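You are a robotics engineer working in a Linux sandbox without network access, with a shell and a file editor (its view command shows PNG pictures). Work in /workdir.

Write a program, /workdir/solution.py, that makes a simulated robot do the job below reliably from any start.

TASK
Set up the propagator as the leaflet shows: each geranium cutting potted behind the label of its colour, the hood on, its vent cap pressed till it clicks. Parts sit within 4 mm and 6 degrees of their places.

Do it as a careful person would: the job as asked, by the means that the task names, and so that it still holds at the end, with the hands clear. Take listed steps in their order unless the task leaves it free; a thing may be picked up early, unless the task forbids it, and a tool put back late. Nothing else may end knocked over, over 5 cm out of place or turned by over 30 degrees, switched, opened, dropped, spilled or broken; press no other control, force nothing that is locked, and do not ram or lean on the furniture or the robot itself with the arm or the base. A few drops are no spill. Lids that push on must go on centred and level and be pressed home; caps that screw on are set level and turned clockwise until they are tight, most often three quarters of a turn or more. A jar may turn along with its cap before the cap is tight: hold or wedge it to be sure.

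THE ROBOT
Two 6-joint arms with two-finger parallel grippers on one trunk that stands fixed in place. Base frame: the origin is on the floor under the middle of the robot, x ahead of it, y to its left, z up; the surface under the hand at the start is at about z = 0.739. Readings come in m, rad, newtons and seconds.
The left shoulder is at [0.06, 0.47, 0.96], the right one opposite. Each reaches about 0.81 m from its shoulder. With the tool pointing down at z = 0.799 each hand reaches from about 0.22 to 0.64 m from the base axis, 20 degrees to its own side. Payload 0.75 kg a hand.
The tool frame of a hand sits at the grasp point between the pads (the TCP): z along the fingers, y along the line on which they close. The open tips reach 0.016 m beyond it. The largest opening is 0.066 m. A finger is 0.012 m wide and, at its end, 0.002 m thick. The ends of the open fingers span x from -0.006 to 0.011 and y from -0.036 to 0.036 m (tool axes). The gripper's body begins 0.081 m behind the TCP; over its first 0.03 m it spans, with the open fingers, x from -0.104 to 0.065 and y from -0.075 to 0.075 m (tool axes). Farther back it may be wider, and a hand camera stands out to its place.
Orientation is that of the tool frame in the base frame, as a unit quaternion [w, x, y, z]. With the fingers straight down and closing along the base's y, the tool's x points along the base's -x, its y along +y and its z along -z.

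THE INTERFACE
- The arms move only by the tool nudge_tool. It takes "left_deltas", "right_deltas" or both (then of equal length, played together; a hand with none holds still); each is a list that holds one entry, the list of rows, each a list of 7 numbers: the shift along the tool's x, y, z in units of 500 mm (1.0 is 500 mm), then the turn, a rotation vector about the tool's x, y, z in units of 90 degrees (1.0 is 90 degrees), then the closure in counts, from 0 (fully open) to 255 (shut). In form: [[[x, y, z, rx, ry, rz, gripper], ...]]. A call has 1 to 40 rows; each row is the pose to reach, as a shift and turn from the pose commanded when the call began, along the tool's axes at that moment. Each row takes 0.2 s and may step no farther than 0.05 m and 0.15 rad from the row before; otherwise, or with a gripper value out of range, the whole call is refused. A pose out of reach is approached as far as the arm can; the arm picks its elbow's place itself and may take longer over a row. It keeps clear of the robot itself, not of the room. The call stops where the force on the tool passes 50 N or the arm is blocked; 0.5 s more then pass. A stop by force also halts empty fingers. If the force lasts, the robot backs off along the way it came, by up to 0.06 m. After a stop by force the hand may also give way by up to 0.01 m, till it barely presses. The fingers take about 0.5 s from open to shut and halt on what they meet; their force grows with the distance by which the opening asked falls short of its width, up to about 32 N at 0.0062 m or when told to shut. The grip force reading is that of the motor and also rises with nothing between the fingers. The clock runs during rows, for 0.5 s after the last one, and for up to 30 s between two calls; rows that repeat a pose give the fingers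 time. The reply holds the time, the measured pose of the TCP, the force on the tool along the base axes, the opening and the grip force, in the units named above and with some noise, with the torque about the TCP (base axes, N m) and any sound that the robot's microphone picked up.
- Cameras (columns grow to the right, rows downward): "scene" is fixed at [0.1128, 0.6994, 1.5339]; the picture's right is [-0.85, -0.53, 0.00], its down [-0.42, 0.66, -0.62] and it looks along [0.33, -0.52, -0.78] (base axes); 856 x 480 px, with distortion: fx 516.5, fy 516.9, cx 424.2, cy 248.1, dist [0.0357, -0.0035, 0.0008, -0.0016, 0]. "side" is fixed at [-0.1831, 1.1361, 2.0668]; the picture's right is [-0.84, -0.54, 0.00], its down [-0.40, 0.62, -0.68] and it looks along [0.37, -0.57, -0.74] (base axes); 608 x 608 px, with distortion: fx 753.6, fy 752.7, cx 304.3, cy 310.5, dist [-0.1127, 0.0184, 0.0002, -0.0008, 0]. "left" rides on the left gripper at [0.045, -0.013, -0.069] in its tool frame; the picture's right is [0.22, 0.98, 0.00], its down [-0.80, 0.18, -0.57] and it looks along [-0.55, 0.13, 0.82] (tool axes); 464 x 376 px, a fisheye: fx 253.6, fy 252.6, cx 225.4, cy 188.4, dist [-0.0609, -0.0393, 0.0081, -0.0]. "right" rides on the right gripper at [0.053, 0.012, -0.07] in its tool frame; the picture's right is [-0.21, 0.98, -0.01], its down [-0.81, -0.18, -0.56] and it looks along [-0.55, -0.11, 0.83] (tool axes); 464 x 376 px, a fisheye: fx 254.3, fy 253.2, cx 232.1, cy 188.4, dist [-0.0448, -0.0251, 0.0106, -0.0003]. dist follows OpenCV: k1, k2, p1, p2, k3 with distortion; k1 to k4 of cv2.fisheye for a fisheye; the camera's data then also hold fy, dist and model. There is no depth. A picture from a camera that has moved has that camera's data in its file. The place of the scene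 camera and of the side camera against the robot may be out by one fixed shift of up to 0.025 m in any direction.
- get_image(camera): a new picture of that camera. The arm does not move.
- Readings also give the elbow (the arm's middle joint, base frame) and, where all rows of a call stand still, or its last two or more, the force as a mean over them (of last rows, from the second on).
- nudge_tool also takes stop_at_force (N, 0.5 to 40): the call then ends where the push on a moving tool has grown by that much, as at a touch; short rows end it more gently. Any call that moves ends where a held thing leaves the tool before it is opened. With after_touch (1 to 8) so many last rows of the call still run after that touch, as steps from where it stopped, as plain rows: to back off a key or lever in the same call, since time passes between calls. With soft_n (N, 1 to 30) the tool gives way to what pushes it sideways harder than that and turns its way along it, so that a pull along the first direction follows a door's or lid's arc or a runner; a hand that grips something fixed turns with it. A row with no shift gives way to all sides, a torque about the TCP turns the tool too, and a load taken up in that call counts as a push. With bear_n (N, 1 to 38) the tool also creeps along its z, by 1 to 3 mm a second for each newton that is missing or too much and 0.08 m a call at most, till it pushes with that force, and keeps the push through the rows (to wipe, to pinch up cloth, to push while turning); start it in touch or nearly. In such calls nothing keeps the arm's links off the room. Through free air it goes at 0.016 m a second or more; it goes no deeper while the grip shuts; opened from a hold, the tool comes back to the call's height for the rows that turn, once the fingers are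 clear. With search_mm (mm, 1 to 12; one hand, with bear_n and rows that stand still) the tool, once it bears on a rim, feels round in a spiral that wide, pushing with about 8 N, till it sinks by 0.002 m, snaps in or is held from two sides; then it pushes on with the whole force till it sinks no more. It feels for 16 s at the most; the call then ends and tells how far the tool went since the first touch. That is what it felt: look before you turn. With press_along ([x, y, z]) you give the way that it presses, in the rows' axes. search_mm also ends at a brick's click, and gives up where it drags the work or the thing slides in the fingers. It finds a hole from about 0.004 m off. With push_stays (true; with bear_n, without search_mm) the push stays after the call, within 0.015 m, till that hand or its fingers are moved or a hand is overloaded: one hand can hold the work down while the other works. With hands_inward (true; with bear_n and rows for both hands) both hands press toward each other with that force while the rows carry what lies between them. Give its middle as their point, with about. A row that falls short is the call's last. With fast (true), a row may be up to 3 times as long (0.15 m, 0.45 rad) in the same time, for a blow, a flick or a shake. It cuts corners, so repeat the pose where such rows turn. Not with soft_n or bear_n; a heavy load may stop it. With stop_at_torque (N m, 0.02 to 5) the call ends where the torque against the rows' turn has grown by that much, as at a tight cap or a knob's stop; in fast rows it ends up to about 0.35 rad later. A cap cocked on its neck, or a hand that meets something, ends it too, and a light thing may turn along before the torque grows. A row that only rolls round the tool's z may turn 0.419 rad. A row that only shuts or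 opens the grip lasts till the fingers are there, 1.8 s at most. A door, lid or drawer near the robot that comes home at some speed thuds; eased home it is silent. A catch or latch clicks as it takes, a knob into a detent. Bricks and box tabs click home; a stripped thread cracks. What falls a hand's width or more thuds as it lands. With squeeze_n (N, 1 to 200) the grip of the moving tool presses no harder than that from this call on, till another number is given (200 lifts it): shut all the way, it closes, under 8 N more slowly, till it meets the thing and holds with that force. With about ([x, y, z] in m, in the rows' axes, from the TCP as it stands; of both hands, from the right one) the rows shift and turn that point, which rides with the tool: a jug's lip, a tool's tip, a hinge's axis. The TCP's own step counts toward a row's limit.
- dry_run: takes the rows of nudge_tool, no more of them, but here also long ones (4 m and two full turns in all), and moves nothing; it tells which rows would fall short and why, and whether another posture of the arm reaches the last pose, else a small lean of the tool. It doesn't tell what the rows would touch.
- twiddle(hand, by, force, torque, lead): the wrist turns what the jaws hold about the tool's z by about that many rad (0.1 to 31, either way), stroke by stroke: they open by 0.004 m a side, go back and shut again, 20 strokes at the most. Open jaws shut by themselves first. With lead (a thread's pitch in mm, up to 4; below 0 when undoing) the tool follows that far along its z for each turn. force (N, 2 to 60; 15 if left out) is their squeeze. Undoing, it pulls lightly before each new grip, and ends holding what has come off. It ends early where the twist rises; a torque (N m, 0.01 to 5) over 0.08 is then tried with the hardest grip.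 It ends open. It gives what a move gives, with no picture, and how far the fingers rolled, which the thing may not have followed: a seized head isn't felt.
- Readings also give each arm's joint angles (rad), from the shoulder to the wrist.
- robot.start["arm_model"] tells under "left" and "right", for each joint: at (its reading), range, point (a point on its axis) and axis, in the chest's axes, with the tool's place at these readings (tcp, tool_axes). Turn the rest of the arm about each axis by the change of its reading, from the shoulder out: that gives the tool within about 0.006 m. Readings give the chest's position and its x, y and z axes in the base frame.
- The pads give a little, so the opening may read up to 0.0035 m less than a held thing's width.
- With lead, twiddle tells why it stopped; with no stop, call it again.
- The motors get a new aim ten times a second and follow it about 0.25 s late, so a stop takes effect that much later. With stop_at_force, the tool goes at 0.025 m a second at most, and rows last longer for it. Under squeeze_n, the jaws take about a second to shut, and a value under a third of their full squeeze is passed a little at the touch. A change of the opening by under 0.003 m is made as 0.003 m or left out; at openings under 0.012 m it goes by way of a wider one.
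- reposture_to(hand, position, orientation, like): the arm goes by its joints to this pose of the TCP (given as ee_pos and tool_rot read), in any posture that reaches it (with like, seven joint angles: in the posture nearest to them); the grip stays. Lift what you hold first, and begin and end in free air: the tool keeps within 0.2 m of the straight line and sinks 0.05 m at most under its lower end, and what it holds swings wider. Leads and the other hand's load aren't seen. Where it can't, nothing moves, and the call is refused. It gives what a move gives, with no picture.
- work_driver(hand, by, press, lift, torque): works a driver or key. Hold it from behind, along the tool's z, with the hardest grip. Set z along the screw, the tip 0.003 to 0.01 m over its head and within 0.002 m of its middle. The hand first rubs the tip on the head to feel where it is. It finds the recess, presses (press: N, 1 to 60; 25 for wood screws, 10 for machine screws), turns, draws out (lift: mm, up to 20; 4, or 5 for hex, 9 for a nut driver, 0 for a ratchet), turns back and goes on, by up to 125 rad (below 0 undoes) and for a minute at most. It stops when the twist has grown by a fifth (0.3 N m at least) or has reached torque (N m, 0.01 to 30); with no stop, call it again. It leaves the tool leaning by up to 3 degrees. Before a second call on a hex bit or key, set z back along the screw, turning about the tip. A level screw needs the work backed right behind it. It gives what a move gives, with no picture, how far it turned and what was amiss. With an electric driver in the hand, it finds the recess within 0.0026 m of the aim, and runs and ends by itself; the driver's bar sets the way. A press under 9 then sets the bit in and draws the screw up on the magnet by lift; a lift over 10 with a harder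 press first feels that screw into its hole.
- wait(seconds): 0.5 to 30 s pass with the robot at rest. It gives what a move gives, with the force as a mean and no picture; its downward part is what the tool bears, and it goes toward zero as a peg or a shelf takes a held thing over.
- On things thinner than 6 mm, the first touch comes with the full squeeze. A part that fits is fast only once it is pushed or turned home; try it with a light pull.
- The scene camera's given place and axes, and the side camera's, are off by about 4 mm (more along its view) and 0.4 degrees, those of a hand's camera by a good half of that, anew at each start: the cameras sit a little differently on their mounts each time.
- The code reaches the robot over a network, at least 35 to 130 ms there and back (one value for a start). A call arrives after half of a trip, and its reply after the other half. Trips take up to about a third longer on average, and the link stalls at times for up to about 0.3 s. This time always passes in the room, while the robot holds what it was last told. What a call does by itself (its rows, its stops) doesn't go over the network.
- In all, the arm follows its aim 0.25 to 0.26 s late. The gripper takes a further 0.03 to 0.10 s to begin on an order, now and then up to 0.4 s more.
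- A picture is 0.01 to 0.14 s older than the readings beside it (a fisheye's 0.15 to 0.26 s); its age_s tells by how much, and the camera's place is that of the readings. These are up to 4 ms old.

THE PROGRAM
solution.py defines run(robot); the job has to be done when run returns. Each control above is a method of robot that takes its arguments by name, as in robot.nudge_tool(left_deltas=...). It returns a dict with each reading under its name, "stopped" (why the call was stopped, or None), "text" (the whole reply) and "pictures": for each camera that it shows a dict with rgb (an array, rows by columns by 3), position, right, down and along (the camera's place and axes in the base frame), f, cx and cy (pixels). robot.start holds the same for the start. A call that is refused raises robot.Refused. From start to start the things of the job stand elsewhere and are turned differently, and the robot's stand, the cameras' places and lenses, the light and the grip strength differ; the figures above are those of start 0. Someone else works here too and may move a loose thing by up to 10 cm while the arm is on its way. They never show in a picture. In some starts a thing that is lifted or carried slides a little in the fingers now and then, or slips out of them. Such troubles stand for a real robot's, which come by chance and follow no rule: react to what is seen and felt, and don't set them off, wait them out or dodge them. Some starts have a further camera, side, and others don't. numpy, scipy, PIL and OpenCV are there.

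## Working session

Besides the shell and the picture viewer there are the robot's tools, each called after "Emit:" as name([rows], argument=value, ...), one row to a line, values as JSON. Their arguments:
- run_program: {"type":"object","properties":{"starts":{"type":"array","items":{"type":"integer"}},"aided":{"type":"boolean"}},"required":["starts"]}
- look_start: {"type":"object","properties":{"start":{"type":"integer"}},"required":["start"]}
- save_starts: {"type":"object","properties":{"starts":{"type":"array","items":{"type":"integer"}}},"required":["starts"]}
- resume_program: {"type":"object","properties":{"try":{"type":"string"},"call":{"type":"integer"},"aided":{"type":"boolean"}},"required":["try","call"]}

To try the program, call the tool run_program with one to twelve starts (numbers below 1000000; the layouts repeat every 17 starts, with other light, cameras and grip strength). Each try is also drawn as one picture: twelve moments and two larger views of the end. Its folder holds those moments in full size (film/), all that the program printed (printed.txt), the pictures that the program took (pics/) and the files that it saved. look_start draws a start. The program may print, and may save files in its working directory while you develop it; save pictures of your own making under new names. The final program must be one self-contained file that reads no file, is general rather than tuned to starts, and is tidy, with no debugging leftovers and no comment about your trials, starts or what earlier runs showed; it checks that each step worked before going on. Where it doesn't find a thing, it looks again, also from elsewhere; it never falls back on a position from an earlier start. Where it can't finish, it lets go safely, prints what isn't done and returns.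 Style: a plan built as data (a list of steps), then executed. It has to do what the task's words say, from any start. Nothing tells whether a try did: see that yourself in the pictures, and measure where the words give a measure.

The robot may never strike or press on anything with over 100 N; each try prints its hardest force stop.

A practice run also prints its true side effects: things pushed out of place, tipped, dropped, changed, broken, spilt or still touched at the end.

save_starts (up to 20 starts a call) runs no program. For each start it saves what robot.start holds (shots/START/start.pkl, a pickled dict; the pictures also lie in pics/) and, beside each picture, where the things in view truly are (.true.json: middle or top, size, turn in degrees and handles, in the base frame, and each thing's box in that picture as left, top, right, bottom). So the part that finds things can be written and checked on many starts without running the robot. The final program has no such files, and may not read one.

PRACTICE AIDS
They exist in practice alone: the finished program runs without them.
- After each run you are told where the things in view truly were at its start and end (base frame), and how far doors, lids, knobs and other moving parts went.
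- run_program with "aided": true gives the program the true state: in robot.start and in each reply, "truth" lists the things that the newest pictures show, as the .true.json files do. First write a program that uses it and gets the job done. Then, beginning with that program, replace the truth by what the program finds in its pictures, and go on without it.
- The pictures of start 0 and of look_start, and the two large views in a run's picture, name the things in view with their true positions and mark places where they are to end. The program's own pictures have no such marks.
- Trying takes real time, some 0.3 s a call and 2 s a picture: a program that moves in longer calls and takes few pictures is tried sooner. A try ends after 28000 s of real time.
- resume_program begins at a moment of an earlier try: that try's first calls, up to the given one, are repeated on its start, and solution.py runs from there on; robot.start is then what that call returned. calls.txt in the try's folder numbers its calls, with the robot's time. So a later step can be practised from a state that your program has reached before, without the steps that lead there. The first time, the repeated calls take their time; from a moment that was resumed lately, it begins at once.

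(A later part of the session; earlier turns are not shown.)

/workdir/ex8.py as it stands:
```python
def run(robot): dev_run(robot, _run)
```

View /workdir/v/a.png

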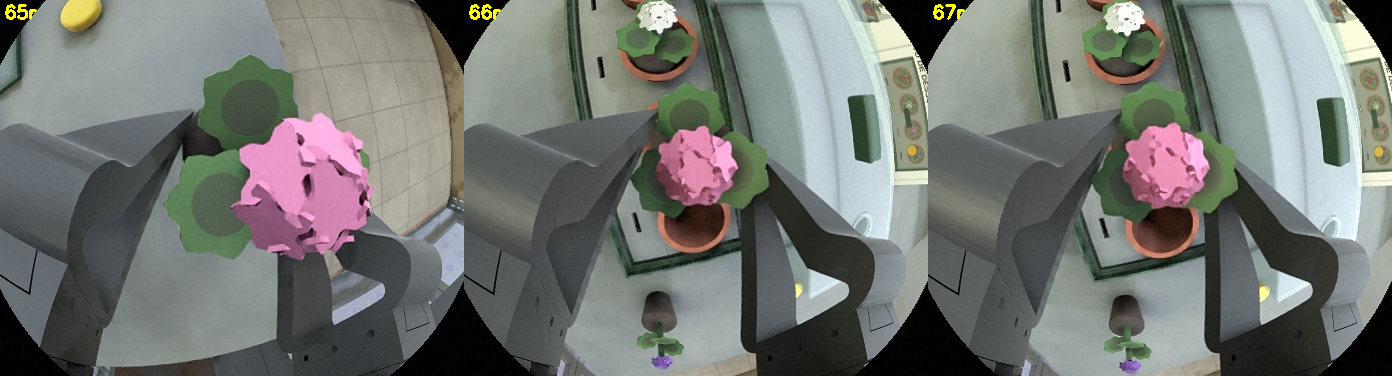

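```bash
cd /workdir && wc -l src/*.py dev.py ex8.py
```

```text
   84 src/10_geometry.py
  129 src/20_solids.py
   95 src/25_kit.py
   80 src/30_picture.py
  102 src/40_world.py
  207 src/45_fitting.py
  256 src/50_arm.py
  183 src/55_scene.py
  123 src/60_survey.py
  163 src/65_lookout.py
   96 src/70_handling.py
  221 src/75_worker.py
   70 src/80_plan.py
  124 dev.py
    1 ex8.py
 1934 total
```

```bash
cd /workdir && cat src/50_arm.py src/55_scene.py
```

```text
# ---------------------------------------------------------------- the arms

UPPER_ARM, FOREARM, HAND = np.array([0.05955, 0, 0.3]), 0.3, 0.1997
JOINT_RANGE = np.array([[-3.0, -1.0, 0.36, -2.9, 0.2, -3.0], [3.0, 1.21, 2.9, 2.9, 2.17, 3.0]])
FINGERTIP = np.array([4.1, 0, 15.85]) * MM
WIDEST = 66 * MM
ROW_TIME, TURN_RATE = 0.2, 0.65
BRISK, STEADY, GENTLE, CREEP = 0.2, 0.07, 0.025, 0.005

FINGERS = {side: finger_shape(side) for side in (-1, 1)}
HAND_SHAPE = Shape(0, [box("hand", (-35, 40), (-75, 75), (-150, -81)), box("hand", (-106, -30), (-30, 30), (-150, -81)),
                    box("hand", (30, 68), (-32, 32), (-115, -62)), box("hand", (-35, 35), (-45, 45), (-235, -150))])
LINK_SHAPES = (Shape(0, [box("hand", (-30, 85), (-55, 55), (-60, 335))]), Shape(0, [box("hand", (-30, 30), (-50, 50), (0, 310))]))


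def links_of(joints):
    """Poses of upper arm, forearm and tool, seen from the shoulder."""
    upper = turn(Z * joints[0]) @ turn(Y * joints[1])
    fore = upper @ pose(UPPER_ARM, rotation(Y * joints[2]))
    wrist = fore @ pose(Z * FOREARM, rotation(Z * joints[3]) @ rotation(Y * joints[4]))
    return upper, fore, wrist @ pose(Z * HAND, rotation(Z * joints[5]))


def joints_of(tool):
    """Joint angles, elbow up, for a tool pose seen from the shoulder. Out of reach, the arm is stretched."""
    wrist = tool[:3, 3] - tool[:3, 2] * HAND
    upper, crook = np.linalg.norm(UPPER_ARM), math.atan2(UPPER_ARM[0], UPPER_ARM[2])
    bend = math.acos(np.clip((wrist @ wrist - upper ** 2 - FOREARM ** 2) / (2 * upper * FOREARM), -1, 1))
    swing = math.atan2(wrist[1], wrist[0])
    lift = (math.atan2(math.hypot(*wrist[:2]), wrist[2]) - crook
            - math.atan2(FOREARM * math.sin(bend), upper + FOREARM * math.cos(bend)))
    rest = (rotation(Z * swing) @ rotation(Y * (lift + bend + crook))).T @ tool[:3, :3]
    return np.array([swing, lift, bend + crook, math.atan2(rest[1, 2], rest[0, 2]), lean(rest),
                     math.atan2(rest[2, 1], -rest[2, 0])])


def hand_pose(fingertip, yaw, pitch=0.0):
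    """The tool with its fingertips at a point: pointing down, tilted by pitch toward the direction yaw."""
    return pose(fingertip, rotation(Z * yaw) @ rotation(Y * (math.pi - pitch))) @ pose(-FINGERTIP)


def in_mm(frame):
    return frame @ np.diag([MM, MM, MM, 1])


def hand_parts(tool, gap):
    return [(HAND_SHAPE, in_mm(tool))] + [(FINGERS[side], in_mm(tool @ pose(Y * side * gap / 2))) for side in FINGERS]


def paced(path, speed):
    """Poses one row apart along a path, easing in and out."""
    clock = np.cumsum([0] + [max(far / speed, angle / min(TURN_RATE, 20 * speed), 1e-6) for far, angle in map(gap_between, path, path[1:])])
    strides = np.ones(math.ceil(clock[-1] / ROW_TIME) + 1)
    strides[[0, -1]] = 0.6, 0.4
    places = np.interp(np.cumsum(strides) / strides.sum() * clock[-1], clock, np.arange(len(path))) - 1e-9
    return [blend(path[int(place)], path[int(place) + 1], place % 1) for place in places]


class Trouble(Exception):
    """A step went wrong in a way that calls for a fresh look."""


class Arm:
    """Moves a hand to true poses: it allows for the believed calibration and for the lag of its soft joints."""

    def __init__(self, world, robot, side):
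        self.world, self.robot, self.side = world, robot, side
        self.belief = belief = world.belief
        start = robot.start
        self.outward = 1 if side == "left" else -1
        self.shoulder = pose(np.add(start["chest position"], start["arm_model"][side]["point"][1]))
        self.stand = belief.add(spread([6, 6, 1], 0.2))
        self.offsets = belief.add(np.array([0.8, 0.5, 0.5, 3, 2.5, 3.5]) * DEG)
        self.jitter = belief.add(np.zeros(6))
        self.mount = belief.add(spread([1.8, 1.8, 3], 0.25))
        self.closure, self.held = 0, None
        self._read(start)
        self.command = self.shoulder @ links_of(self.joints)[2]
        self.command_known = False
        self.lag = np.zeros((2, 6))
        self.direction = np.zeros(6)
        self.aim = self.joints

        self.lens = inverse(self.command) @ Picture(side, start["pictures"][side]).told
        self.tool = Frame(belief, np.r_[self.stand, self.offsets, self.jitter], lambda state: self._links(state, self.joints)[2])
        self.fingers = [Thing(world, f"{side} finger", FINGERS[way], scaled=False) for way in FINGERS]
        for finger, way in zip(self.fingers, FINGERS):
            jaw = Frame(belief, self.tool.index, lambda state, way=way: self.tool.at(state) @ pose(Y * way * self.gap / 2))
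            finger.put(jaw, np.eye(4), spread([0, 0.1, 0], 0))

    def _read(self, reply):
        mirror = np.array([-1, 1, 1, -1, 1, -1]) if self.side == "left" else 1
        self.joints = np.delete(reply[f"{self.side}_joint angles"], 2) * mirror
        self.gap = reply[f"{self.side}_finger_gap"]
        self.force = np.array(reply[f"{self.side}_ft_force"])
        self.forget_jitter()
        return reply

    def forget_jitter(self):
        self.belief.reset(self.jitter, np.full(6, 0.0008))

    def _links(self, state, joints):
        shoulder = self.shoulder @ twist(state[self.stand])
        return [shoulder @ link for link in links_of(joints + state[self.offsets] + state[self.jitter])]

    def camera(self):
        joints = self.joints
        return Frame(self.belief, np.r_[self.tool.index, self.mount],
                     lambda state: self._links(state, joints)[2] @ self.lens @ twist(state[self.mount]))

    def screens(self, camera):
        """The arm's parts that can hide things from a camera."""
        *links, tool = self._links(self.belief.mean, self.joints)
        parts = [*zip(LINK_SHAPES, map(in_mm, links)), *hand_parts(tool, self.gap)]
        return parts[-2:] if camera == self.side else parts

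    def joints_for(self, tool):
        state = self.belief.mean
        return joints_of(inverse(self.shoulder @ twist(state[self.stand])) @ tool) - state[self.offsets]

    def leeway(self, tool):
        """How far, in rad, the joints stay from their limits at this pose: negative where it is out of reach."""
        joints = self.joints_for(tool)
        return min((joints - JOINT_RANGE[0]).min(), (JOINT_RANGE[1] - joints).min())

    def drawn_in(self, tool):
        """The pose, brought toward the shoulder as far as the arm's length requires."""
        inward = pose(unit((self.shoulder[:3, 3] - tool[:3, 3]) * [1, 1, 0]) * 3 * MM)
        for _ in range(100):
            joints = self.joints_for(tool)
            if joints[2] > JOINT_RANGE[0, 2] and joints[1] < JOINT_RANGE[1, 1]:
                break
            tool = inward @ tool
        return tool

    def _command_for(self, joints):
        """The pose to ask for so that the joints, which sag and rub, come to rest at these angles."""
        self.direction = np.clip(self.direction + (joints - self.aim) / 0.0015, -1, 1)
        self.aim = joints
        reach = np.linalg.norm(moved(links_of(joints)[1], Z * FOREARM)[:2])
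        sag = np.array([0, -4 - 45 * reach, -7, 0, 0, 0]) / 1000
        friction = np.array([2.5, 6 + 23 * reach, 4, 2, 2, 2.5]) / 1000
        learnt = self.lag.mean(0) + self.direction * (self.lag[1] - self.lag[0]) / 2
        asked = joints + sag + friction * self.direction + learnt
        return self.shoulder @ links_of(np.clip(asked, JOINT_RANGE[0] - 0.03, JOINT_RANGE[1] + 0.01))[2]

    def _learn(self):
        miss = np.clip(self.aim - self.joints, -0.03, 0.03)
        shares = np.full((2, 6), 0.75)
        shares[int(self.direction[1] < 0), 1] = 0.2
        self.lag = np.clip(self.lag + shares * miss, -0.06, 0.06)
        self.aim = self.aim - 0.75 * miss
        self.command_known &= bool(np.abs(self.lag).max() < 0.045)

    def send(self, commands, closing=0, **options):
        """Play commanded poses, one a row, while the fingers close by so many counts a row."""
        poses = []
        for before, after in zip([self.command, *commands], commands):
            far, angle = gap_between(before, after)
            count = max(1, math.ceil(far / 0.049), math.ceil(angle / 0.148))
            poses += [blend(before, after, (number + 1) / count) for number in range(count)]
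        for first in range(0, len(poses), 20):
            steps = [inverse(self.command) @ each for each in poses[first:first + 20]]
            rows = []
            for step in steps:
                self.closure = min(255, self.closure + closing)
                rows.append([*(step[:3, 3] / 0.5).tolist(), *(rotation_vector(step) / (90 * DEG)).tolist(), self.closure])
            reply = self._read(self.robot.nudge_tool(**{f"{self.side}_deltas": [rows]}, **options))
            self.command = poses[first + len(steps) - 1]
            if reply["stopped"] or "out of reach" in reply["text"]:
                self.command_known = False
            if reply["stopped"]:
                self.command = self.shoulder @ links_of(self.joints)[2]
                break
        return reply

    def follow(self, path, speed=STEADY, touching=False):
        """Move the tool along true poses. In free air, what it falls short by is allowed for from then on."""
        commands = [self._command_for(self.joints_for(self.drawn_in(tool))) for tool in paced([self.tool.pose, *path], speed)]
        reply = self.send(commands + commands[-1:])
        if reply["stopped"]:
            raise Trouble(f"the {self.side} arm was stopped: {reply['stopped']}")
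        if not touching:
            self._learn()

    def travel(self, goal):
        """Rise above everything on the table, swing over and come down to the goal."""
        start = self.tool.pose
        if not self.command_known:
            self.follow([self._aloft(start)])
            self._renew_command()
            start = self.tool.pose
        self.follow([*map(self._aloft, self._swing(start, goal)), goal], BRISK)

    def _swing(self, start, goal):
        """Poses that carry the wrist round the shoulder and turn the hand the way that its last joint allows."""
        ends = [moved(tool, -Z * HAND) - self.shoulder[:3, 3] for tool in (start, goal)]
        polar = np.array([[math.atan2(y, x), math.hypot(x, y), z] for x, y, z in ends])
        change = self.joints_for(goal) - self.joints_for(start)
        axes = goal[:3, :3] @ start[:3, :3].T
        rough = change[0] - change[5]
        yaw = rough + wrapped(math.atan2(axes[1, 0] - axes[0, 1], axes[0, 0] + axes[1, 1]) - rough)
        tilt = rotation_vector(rotation(-Z * yaw) @ axes)
        for share in np.linspace(0, 1, 13):
            angle, radius, height = polar[0] + share * (polar[1] - polar[0])
            wrist = self.shoulder[:3, 3] + [radius * math.cos(angle), radius * math.sin(angle), height]
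            yield pose(wrist, rotation(Z * yaw * share) @ rotation(tilt * share) @ start[:3, :3]) @ pose(Z * HAND)

    def _aloft(self, tool):
        parts = hand_parts(tool, self.gap)
        if self.held:
            parts.append((self.held.shape, tool @ inverse(self.tool.pose) @ self.held.model))
        lowest = min(moved(model, shape.corners)[:, 2].min() for shape, model in parts)
        return raised(tool, max(0.0, self.world.ceiling() - lowest))

    def _renew_command(self):
        """After a stop the commanded pose is unknown: set it afresh, where the hand is."""
        x, y, z, w = Rotation.from_matrix(self.command[:3, :3]).as_quat().tolist()
        self.lag[:] = 0
        self._read(self.robot.reposture_to(hand=self.side, position=self.command[:3, 3].tolist(), orientation=[w, x, y, z]))
        self.command_known = True

    def view(self, point, swerve=0.0, pitch=0.0, distance=0.3):
        """A tool pose from which the hand's camera faces a point. swerve turns it from the shoulder's line of sight."""
        x, y, _ = point - self.shoulder[:3, 3]
        return self.facing(point, hand_pose((0, 0, 0), math.atan2(y, x) + swerve, pitch), distance)

    def facing(self, point, tool, distance):
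        """The tool pose shifted so that the hand's camera faces a point from that far."""
        return self.drawn_in(self._aloft(pose(point - moved(tool @ self.lens, Z * distance)) @ tool))

    def park(self):
        spot = self.shoulder[:3, 3] + [0.25, 0.2 * self.outward, 0.04]
        goal = hand_pose(spot, 30 * DEG * self.outward)
        if self.held:
            goal[:3, :3] = rotation(Z * (0.6 * self.outward - self.joints[0])) @ self.tool.pose[:3, :3]
            goal[:2, 3] += goal[:2, 2] * HAND / 2
        if gap_between(self.tool.pose, goal)[0] > 0.06:
            self.travel(goal)

    def open_to(self, gap):
        closure = round(255 * max(0.0, 1 - gap / WIDEST))
        if closure != self.closure:
            self.closure = closure
            self.send([self.command])

    def shut(self, squeeze):
        self.send([self.command] * ((255 - self.closure) // 15 + 3), closing=15, squeeze_n=squeeze)

    def bear_down(self, force):
        """Push straight down on what the fingertips touch. Gives the robot's report."""
        reply = self.send([self.command] * 12, bear_n=force, press_along=(-self.tool.pose[2, :3]).tolist())
        self.command_known = False
        return reply["text"]


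# ---------------------------------------------------------------- the table and what is on it

TABLE_HEIGHT = 0.739
LEAFLET_ORDER = ("red", "white", "pink", "purple")  # from the robot's left to its right
WELL_SEEN = 0.5


ROUND = 24


@dataclass(frozen=True)
class Grip:
    """Where the pads hold a thing (mm), the hand's yaw against it (degrees), and gaps between the pads (mm)."""
    point: tuple
    yaw: float
    width: float
    opening: float
    parting: float
    drawback: float = 0.0


@dataclass(frozen=True)
class Kind:
    """How a kind of part is handled. Heights are mm above its seat."""
    turns: int  # how many turns about its upright axis leave it the same
    grips: tuple = ()
    squeeze: float = 0.0
    entry: float = 0.0  # where it can first touch what takes it
    release: float = 0.0
    play: float = 2.0  # how far off it may be at the entry
    cant: tuple = (0, 0)  # degrees by which one corner leads, along and across
    sweep: tuple = (0, 0)  # mm that this corner enters short of its place and is then slid past it
    bite: float = 4.0  # how deep the corner is in while it slides
    visibility: float = WELL_SEEN  # the least share of its edges that a picture shows
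    tumbles: tuple = ()  # tilts in which it comes to rest when it falls over


BASE = Kind(2)
RACK = Kind(2, visibility=0.4)
GRID = Kind(1, tuple(Grip((0, POT_ROW, 5.5), yaw, 20, 36, 30) for yaw in (90, -90)), squeeze=25,
            entry=12, release=0, play=1.5, cant=(1.7, 5), sweep=(2, 2), bite=4.5, visibility=0.75)
POT = Kind(ROUND, (Grip((0, 0, 47), 0, 56, 66, 64),), squeeze=12, entry=29, release=2, tumbles=(78, 180))
CUTTING = Kind(ROUND, (Grip((0, 0, 35), 0, 38, 62, 58),), squeeze=6, entry=48, release=18, visibility=0.4, tumbles=(83,))
LABEL = Kind(2, (Grip((0, 0, 54), 0, 3, 22, 10), Grip((0, 0, 54), 90, 18, 32, 26, drawback=20)), squeeze=30,
             entry=28, release=2, play=0.9, cant=(10, 0), sweep=(1.2, 0.7), bite=3, visibility=0.4, tumbles=(90,))
HOOD = Kind(1, tuple(Grip((0, 0, 107), yaw + skew, 49, 64, 60, drawback=abs(skew)) for skew in (0, -16, 16) for yaw in (90, -90)),
            squeeze=32,
            entry=7, release=0, play=1.8, cant=(1.2, 3), sweep=(2.5, 2.5), bite=3.5, visibility=0.3)
CAP = Kind(ROUND, (Grip((0, 0, 13), 0, 31, 48, 42),), squeeze=20, entry=8, release=3, play=0.8, bite=2, tumbles=(46, 180))


class Part(Thing):
    def __init__(self, world, name, shape, kind):
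        super().__init__(world, name, shape)
        self.kind = kind
        self.last_parent = self.last_pose = None

    def lose(self):
        self.last_parent, self.last_pose, self.parent = self.parent, self.pose, None

    def turns(self):
        return [turn(Z * angle) for angle in np.linspace(0, 2 * math.pi, self.kind.turns, endpoint=False)]

    def rest(self, tilt=0, height=0):
        """The part's pose, at the nominal size, when it rests with that tilt on a level so many mm over the table."""
        tilted = turn(X * tilt * DEG)
        corners = self.shape.solids[0].corners if self.kind is CUTTING else self.shape.corners
        return raised(tilted, (height - moved(tilted, corners)[:, 2].min()) * MM)

    def lay(self, parent, where):
        """Let the part ride on a parent, at a pose given in the base frame."""
        local = inverse(parent.pose) @ where
        local[:3, 3] /= self.world.size if isinstance(parent, Thing) else 1
        self.put(parent, local, np.zeros(6))

    def doubt(self, shift, tilt):
        """Allow that the part has moved on its parent by about so many mm and degrees, in the ways that it can."""
        if self.parent is self.world.table:
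            about, freedom = pose(self.middle), [1, 1, 0.3 * (self.kind is LABEL), 0, 0, 1]
        elif isinstance(self.parent, Thing):
            about, freedom = pose(self.middle), np.ones(6)
        else:
            about, freedom = self.parent.pose @ pose(FINGERTIP), [1, 0.3, 1, 0.6, 1, 0.3]
        step = inverse(self.pose) @ about
        axes = step[:3, :3]
        root = np.block([[axes, np.cross(step[:3, 3], axes.T).T], [0 * axes, axes]]) * spread(shift, tilt) * freedom
        root[5] *= self.kind.turns != ROUND
        self.belief.loosen(self.own, root)

    def family(self):
        """The part and all that rides on it."""
        return [self] + [rider for part in self.world.parts.values() if part.parent is self for rider in part.family()]

    def root(self):
        return self.parent.root() if isinstance(self.parent, Part) else self


class World:
    def __init__(self, robot):
        self.robot = robot
        self.belief = belief = Belief()
        self.size_index = belief.add([0.03], 0.98)[0]
        height = belief.add([0.012], TABLE_HEIGHT)
        self.table = Frame(belief, height, lambda state: pose(Z * state[height]))
        self.tabletop = np.array([[0, 0, 1]])  # bounds of the area that is known to be table
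        self.arms = {side: Arm(self, robot, side) for side in ("left", "right")}
        self.fixed_cameras = {name: self._fixed_camera(Picture(name, data))
                              for name, data in robot.start["pictures"].items() if name not in self.arms}
        colours = sorted(LEAFLET_ORDER, key="white".__eq__)
        kit = [("base", base_shape(), BASE), ("grid", grid_shape(), GRID),
               *((f"{colour} pot", pot_shape(), POT) for colour in colours),
               ("hood", hood_shape(), HOOD), ("rack", rack_shape(), RACK), ("cap", cap_shape(), CAP),
               *((f"{colour} cutting", cutting_shape(colour), CUTTING) for colour in colours),
               *((f"{colour} label", label_shape(colour), LABEL) for colour in colours)]
        self.parts = {name: Part(self, name, shape, kind) for name, shape, kind in kit}

    def _fixed_camera(self, picture):
        error = self.belief.add(spread(13, 0.5))
        return Frame(self.belief, error, lambda state: picture.told @ twist(state[error]))

    @property
    def size(self):
        return self.belief.mean[self.size_index]

    def known(self):
        return [part for part in self.parts.values() if part.root().parent]

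    def standing(self):
        return [part for part in self.known() if all(part is not arm.held for arm in self.arms.values())]

    def obstacles(self, *exempt):
        return [(part.shape, part.model) for part in self.standing() if part not in exempt]

    def ceiling(self):
        """A height that clears everything on the table."""
        tops = [moved(model, shape.corners)[:, 2].max() for shape, model in self.obstacles()]
        return max([self.table.pose[2, 3] + 0.115, *tops]) + 0.025

    def make_room(self, arm):
        for other in self.arms.values():
            if other is not arm:
                other.park()

    def picture(self, camera):
        return self.situate(Picture(camera, self.robot.get_image(camera=camera)["pictures"][camera]))

    def situate(self, picture):
        picture.camera = self.fixed_cameras.get(picture.name) or self.arms[picture.name].camera()
        picture.screens = [part for arm in self.arms.values() for part in arm.screens(picture.name)]
        return picture

    def fit(self, picture, things, needed=0.0):
        """Fit things together, leaving out those that the picture doesn't bear out.

        Gives the share of their edges that was found, or None if they aren't in view."""
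        fit = Fit(self, picture, things).search().refine()
        if not fit.edges:
            return None
        support = fit.support
        overall = np.average(list(support.values()), weights=[edges.share.sum() for edges in fit.edges.values()])
        if overall >= needed:
            borne_out = [thing for thing in support if support[thing] >= min(WELL_SEEN, needed or 1)]
            if len(borne_out) < len(support):
                fit.keep(borne_out).refine((2.5, 2))
            if fit.edges:
                fit.accept()
        return overall

    def track(self, picture, part):
        """Follow a part with all that rides on it, searching wider if need be. False if it is gone, None if out of view."""
        for shift, tilt, margin in ((0, 0, 0), (8, 4, 0.1)):
            cov = self.belief.cov.copy()
            part.doubt(shift, tilt)
            needed = part.kind.visibility + margin
            support = self.fit(picture, part.family(), needed)
            if support is None and not shift:
                return None
            if support is not None and support >= needed:
                return True
            self.belief.cov = cov
        return False
```

```bash
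cd /workdir && cat src/75_worker.py src/80_plan.py
```

```text
# ---------------------------------------------------------------- taking and seating parts

CORNERS = [np.array(signs) for signs in ((1, 1), (-1, -1), (1, -1), (-1, 1))]
PRESSES = (12, 20, 27, 33, 38)


class Worker:
    def __init__(self, world):
        self.world = world
        self.lookout = Lookout(world)
        self.hold = self.origin = None
        self.clicked = False

    def take(self, part, hold):
        """Grip a part and lift it, unless it turns out to have moved."""
        world, arm = self.world, hold.arm

        def short_of_it(distance):
            return part.pose @ hold.tool @ pose(-Z * distance * MM)

        def has_moved(doubt):
            before = part.middle
            self.lookout.check(world.picture(arm.side), part, doubt)
            return np.linalg.norm(part.middle - before) > (4 + 3 * doubt) * MM

        world.make_room(arm)
        arm.open_to(WIDEST)
        arm.travel(arm.facing(part.middle, short_of_it(0), 0.22))
        if has_moved(4):
            return
        arm.open_to(hold.grip.opening * MM)
        arm.travel(short_of_it(60))
        if has_moved(1):
            return
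        arm.follow([short_of_it(22)])
        if has_moved(1):
            return
        for distance in (9, 0):
            arm.follow([short_of_it(distance)], GENTLE)
        arm.shut(part.kind.squeeze)
        if not -5 < arm.gap / MM - hold.grip.width * world.size < 3 or arm.gap < 0.7 * MM:
            part.lose()
            raise Trouble(f"the fingers missed the {part.name}")
        shortfall = (inverse(arm.tool.pose) @ short_of_it(0))[:3, 3] * [1, 0, 1]
        self.hold, arm.held = hold, part
        self.origin = Seat(world.table, inverse(world.table.pose) @ part.pose)
        part.put(arm.tool, pose(shortfall) @ inverse(hold.tool), np.zeros(6))
        arm.follow([raised(arm.tool.pose, 0.04)], GENTLE)
        self.watch(3)

    def watch(self, doubt, target=None):
        """Look at the held part, and at what is to take it."""
        arm = self.hold.arm
        picture = self.world.picture(arm.side)
        if target:
            self.lookout.check(picture, target.root(), 2 * doubt)
        if arm.held.kind is not CUTTING:
            arm.held.doubt(doubt / 2, doubt)
            self.world.track(picture, arm.held)

    def tool_for(self, goal):
        arm = self.hold.arm
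        return goal @ inverse(arm.held.pose) @ arm.tool.pose

    def insert(self, facing):
        """Lower the held part into its seat, one corner ahead, and slide that corner home. True if it went in."""
        world, arm, seat = self.world, self.hold.arm, self.hold.seat
        part, kind = arm.held, arm.held.kind
        foot = part.shape.corners[part.shape.corners[:, 2] < 1] * MM * world.size

        def goal(corner, height, along=0.0, across=0.0, canted=0.0):
            pivot = np.r_[corner * foot[:, :2].max(0), 0]
            cant = np.cross(Z, np.r_[corner * kind.cant, 0]) * DEG * canted
            place = np.r_[corner * kind.sweep * (along, across), height] * MM * world.size
            return seat.pose(world) @ pose(place + pivot, rotation(cant)) @ pose(-pivot) @ facing

        def move(speed, *stages):
            """Gives how far the foot's highest corner stays above the last stage."""
            goals = [goal(leading, *stage) for stage in stages]
            arm.follow([pose(trim) @ self.tool_for(each) for each in goals], speed, touching=True)
            return (moved(part.pose, foot) - moved(goals[-1], foot))[:, 2].max()

        leading = max(CORNERS, key=lambda corner: arm.leeway(self.tool_for(goal(corner, kind.entry, 0, 0, 1))))
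        hover, trim = (kind.entry + 4, -1, -1, 1), np.zeros(3)
        for gain in (0.7, 0.5, 0.4):
            move(GENTLE, (kind.entry + 18, -1, -1, 1), hover)
            if kind.play < 1:
                self.watch(0.1, seat.parent)
            miss = (part.pose - goal(leading, *hover))[:3, 3]
            trim -= gain * miss
            if np.abs(miss @ seat.pose(world)[:3, :2]).max() < kind.play * MM:
                break
        level = kind.entry - kind.bite
        if any(kind.sweep):
            move(CREEP, (level, -1, -1, 1), (level, -1, 1, 1), (level, 1, 1, 1), (level - 1, 0.7, 0.7, 0))
        heights = np.linspace(level, kind.release, math.ceil((level - kind.release) / 7) + 1)[1:]
        return all(move(GENTLE, (height,)) < 4.5 * MM for height in heights)

    def deliver(self):
        world, hold = self.world, self.hold
        arm, part, seat = hold.arm, hold.arm.held, hold.seat
        obstacles = world.obstacles(part, seat.parent)
        facing = min(part.turns() if lean(seat.local) < 0.3 else [np.eye(4)], key=lambda each: awkwardness(
            arm, self.tool_for(raised(seat.pose(world), part.kind.release * MM) @ each), hold.grip.parting * MM, obstacles))

        def above(height):
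            return self.tool_for(raised(seat.pose(world), height * MM) @ facing)

        world.make_room(arm)
        if seat.parent is world.table:
            arm.travel(above(25))
            self.watch(1)
            for height in (8, -1):
                arm.follow([above(height)], GENTLE, touching=height < 0)
        else:
            arm.travel(above(part.kind.entry + 35))
            for _ in range(6):
                self.watch(1.5, seat.parent)
                if self.insert(facing):
                    break
                arm.follow([raised(arm.tool.pose, 0.02), above(part.kind.entry + 35)])
            else:
                raise Trouble(f"the {part.name} doesn't go into its place")
        arm.open_to(hold.grip.parting * MM)
        part.lay(seat.parent, seat.pose(world) @ facing)
        self.hold = arm.held = None
        arm.follow([raised(arm.tool.pose @ pose(-Z * 0.04), 0.04)])
        arm.open_to(WIDEST)
        part.doubt(3, 3)
        self.lookout.confirm(arm, [part])

    def is_seated(self, part, seat):
        if part.parent is not seat.parent or not part.root().parent:
            return False
        off = inverse(seat.pose(self.world)) @ part.pose
        return np.linalg.norm(off[:3, 3]) < 4 * MM and lean(off) < 6 * DEG

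    def survey(self):
        self.lookout.first_survey()
        return True

    def seat(self, part, seat):
        if not self.hold and not self.is_seated(part, seat):
            hold = choose_route(self.world, part, seat)
            if not hold.arm:
                part.lose()
                raise Trouble(f"no hand can get at the {part.name}")
            self.take(part, hold)
        if self.hold:
            self.deliver()
        return self.is_seated(part, seat)

    def stage(self, part, seat, foreseen):
        """Bring a part to a handier place if other parts, once seated, would stand in the way."""
        if not self.hold:
            hold = choose_route(self.world, part, seat, 0, foreseen)
            if not hold.arm or hold.seat is seat:
                return True
            self.take(part, hold)
        if not self.hold:
            return False
        self.deliver()
        return True

    def inspect(self, base):
        """Look once more at all that rides on the base. What isn't seen there is lost, for the next steps to mend."""
        arm = min(self.world.arms.values(), key=lambda each: np.linalg.norm(each.shoulder[:3, 3] - base.middle))
        self.world.make_room(arm)
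        arm.travel(arm.view(base.middle, distance=0.25))
        riders = base.family()[1:]
        for part in riders:
            part.doubt(2, 1)
        with contextlib.suppress(Trouble):
            self.lookout.confirm(arm, riders)
        return True

    def press(self, part):
        """Press on the middle of a part with the shut fingertips, harder and harder until it clicks."""
        world = self.world

        def over(height, yaw, pitch):
            return hand_pose(moved(part.model, Z * part.shape.corners[:, 2].max()) + Z * height * MM, yaw, pitch)

        obstacles = world.obstacles(part)
        arm, *attitude = min(itertools.product(world.arms.values(), np.arange(0, 360, 15) * DEG, PITCHES),
                             key=lambda way: awkwardness(way[0], over(0, *way[1:]), 0, obstacles))
        world.make_room(arm)
        arm.open_to(WIDEST)
        arm.travel(over(40, *attitude))
        part.doubt(1, 2)
        self.lookout.check(world.picture(arm.side), part.root(), 1)
        arm.shut(32)
        for height in (15, 3):
            arm.follow([over(height, *attitude)], GENTLE)
        self.clicked = self.clicked or any("click" in arm.bear_down(force) for force in PRESSES)
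        arm.send([raised(arm.command, height) for height in (0.01, 0.02, 0.04, 0.06, 0.08)])
        arm.open_to(WIDEST)
        part.doubt(3, 3)
        self.lookout.confirm(arm, [part])
        return self.clicked

    def withdraw(self):
        """Put back what a hand still holds, and take the hands clear."""
        if self.hold:
            self.hold.seat = self.origin
            self.deliver()
        for arm in self.world.arms.values():
            arm.park()
        return True

    def recover(self):
        """Free the hands of what they no longer hold, and look for what has gone astray."""
        if self.hold and self.hold.arm.gap / MM < max(0.7, self.hold.grip.width - 15):
            self.hold.arm.held.lose()
            self.hold.arm.held = self.hold = None
        for arm in self.world.arms.values():
            if not arm.held:
                arm.open_to(WIDEST)
        self.lookout.find_again()


# ---------------------------------------------------------------- the job

ATTEMPTS = 8


@dataclass
class Step:
    action: str  # a method of Worker, which tells whether the step is seen to be done
    arguments: tuple = ()

    def parts(self):
        return [each.parent if isinstance(each, Seat) else each for each in self.arguments[:2]]

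    def __str__(self):
        return " ".join([self.action, *(part.name for part in self.parts()[:1])])


def make_plan(world):
    """The leaflet's steps. Labels in the rack's groove come last: a jolt to the rack would topple the others."""
    parts, row = world.parts, list(zip(LEAFLET_ORDER, PLACES))

    def on(part, parent, *place):
        return parts[part], Seat(parts[parent], pose(np.array(place) * MM))

    def is_grooved(label):
        return bool(parts["rack"].parent and label.parent and abs((inverse(parts["rack"].pose) @ label.pose)[1, 3]) < 6 * MM)

    grid = on("grid", "base", 0, 0, 28)
    pots = [on(f"{colour} pot", "grid", x, POT_ROW, -20) for colour, x in row[::-1]]
    cuttings = [on(f"{colour} cutting", f"{colour} pot", 0, 0, 4.5) for colour, _ in row]
    labels = [on(f"{colour} label", "grid", x, LABEL_ROW, -20) for colour, x in row[::-1]]
    labels.sort(key=lambda job: is_grooved(job[0]))
    hood, cap = on("hood", "base", 0, 0, 40), on("cap", "hood", VENT, 0, 90)
    return [
        *(Step("seat", job) for job in (grid, *pots)),
        Step("stage", (*hood, cuttings)),
        *(Step("seat", job) for job in (*cuttings, *labels)),
        Step("stage", (*on("cap", "base", VENT, 0, 130), [hood])),
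        Step("inspect", (parts["base"],)),
        *(Step("seat", job) for job in (grid, *pots, *cuttings, *labels, hood, cap)),
        Step("press", (parts["cap"],)),
    ]


def carry_out(worker, step):
    """Work at a step until it is seen to be done. False if that doesn't come about."""
    def is_ready():
        return all(part.root().parent for part in step.parts())

    troubled = False
    for _ in range(ATTEMPTS):
        try:
            if troubled or not is_ready():
                worker.recover()
            troubled = False
            if is_ready() and getattr(worker, step.action)(*step.arguments):
                return True
        except (Trouble, worker.world.robot.Refused) as trouble:
            print(f"{step}: {trouble}")
            troubled = True
    return False


def run(robot):
    worker = Worker(World(robot))
    carry_out(worker, Step("survey"))
    plan = make_plan(worker.world)
    left_over = list(itertools.dropwhile(lambda step: carry_out(worker, step), plan))
    carry_out(worker, Step("withdraw"))
    print("Not done: " + ", ".join(dict.fromkeys(map(str, left_over))) if left_over else "The propagator is set up.")
```

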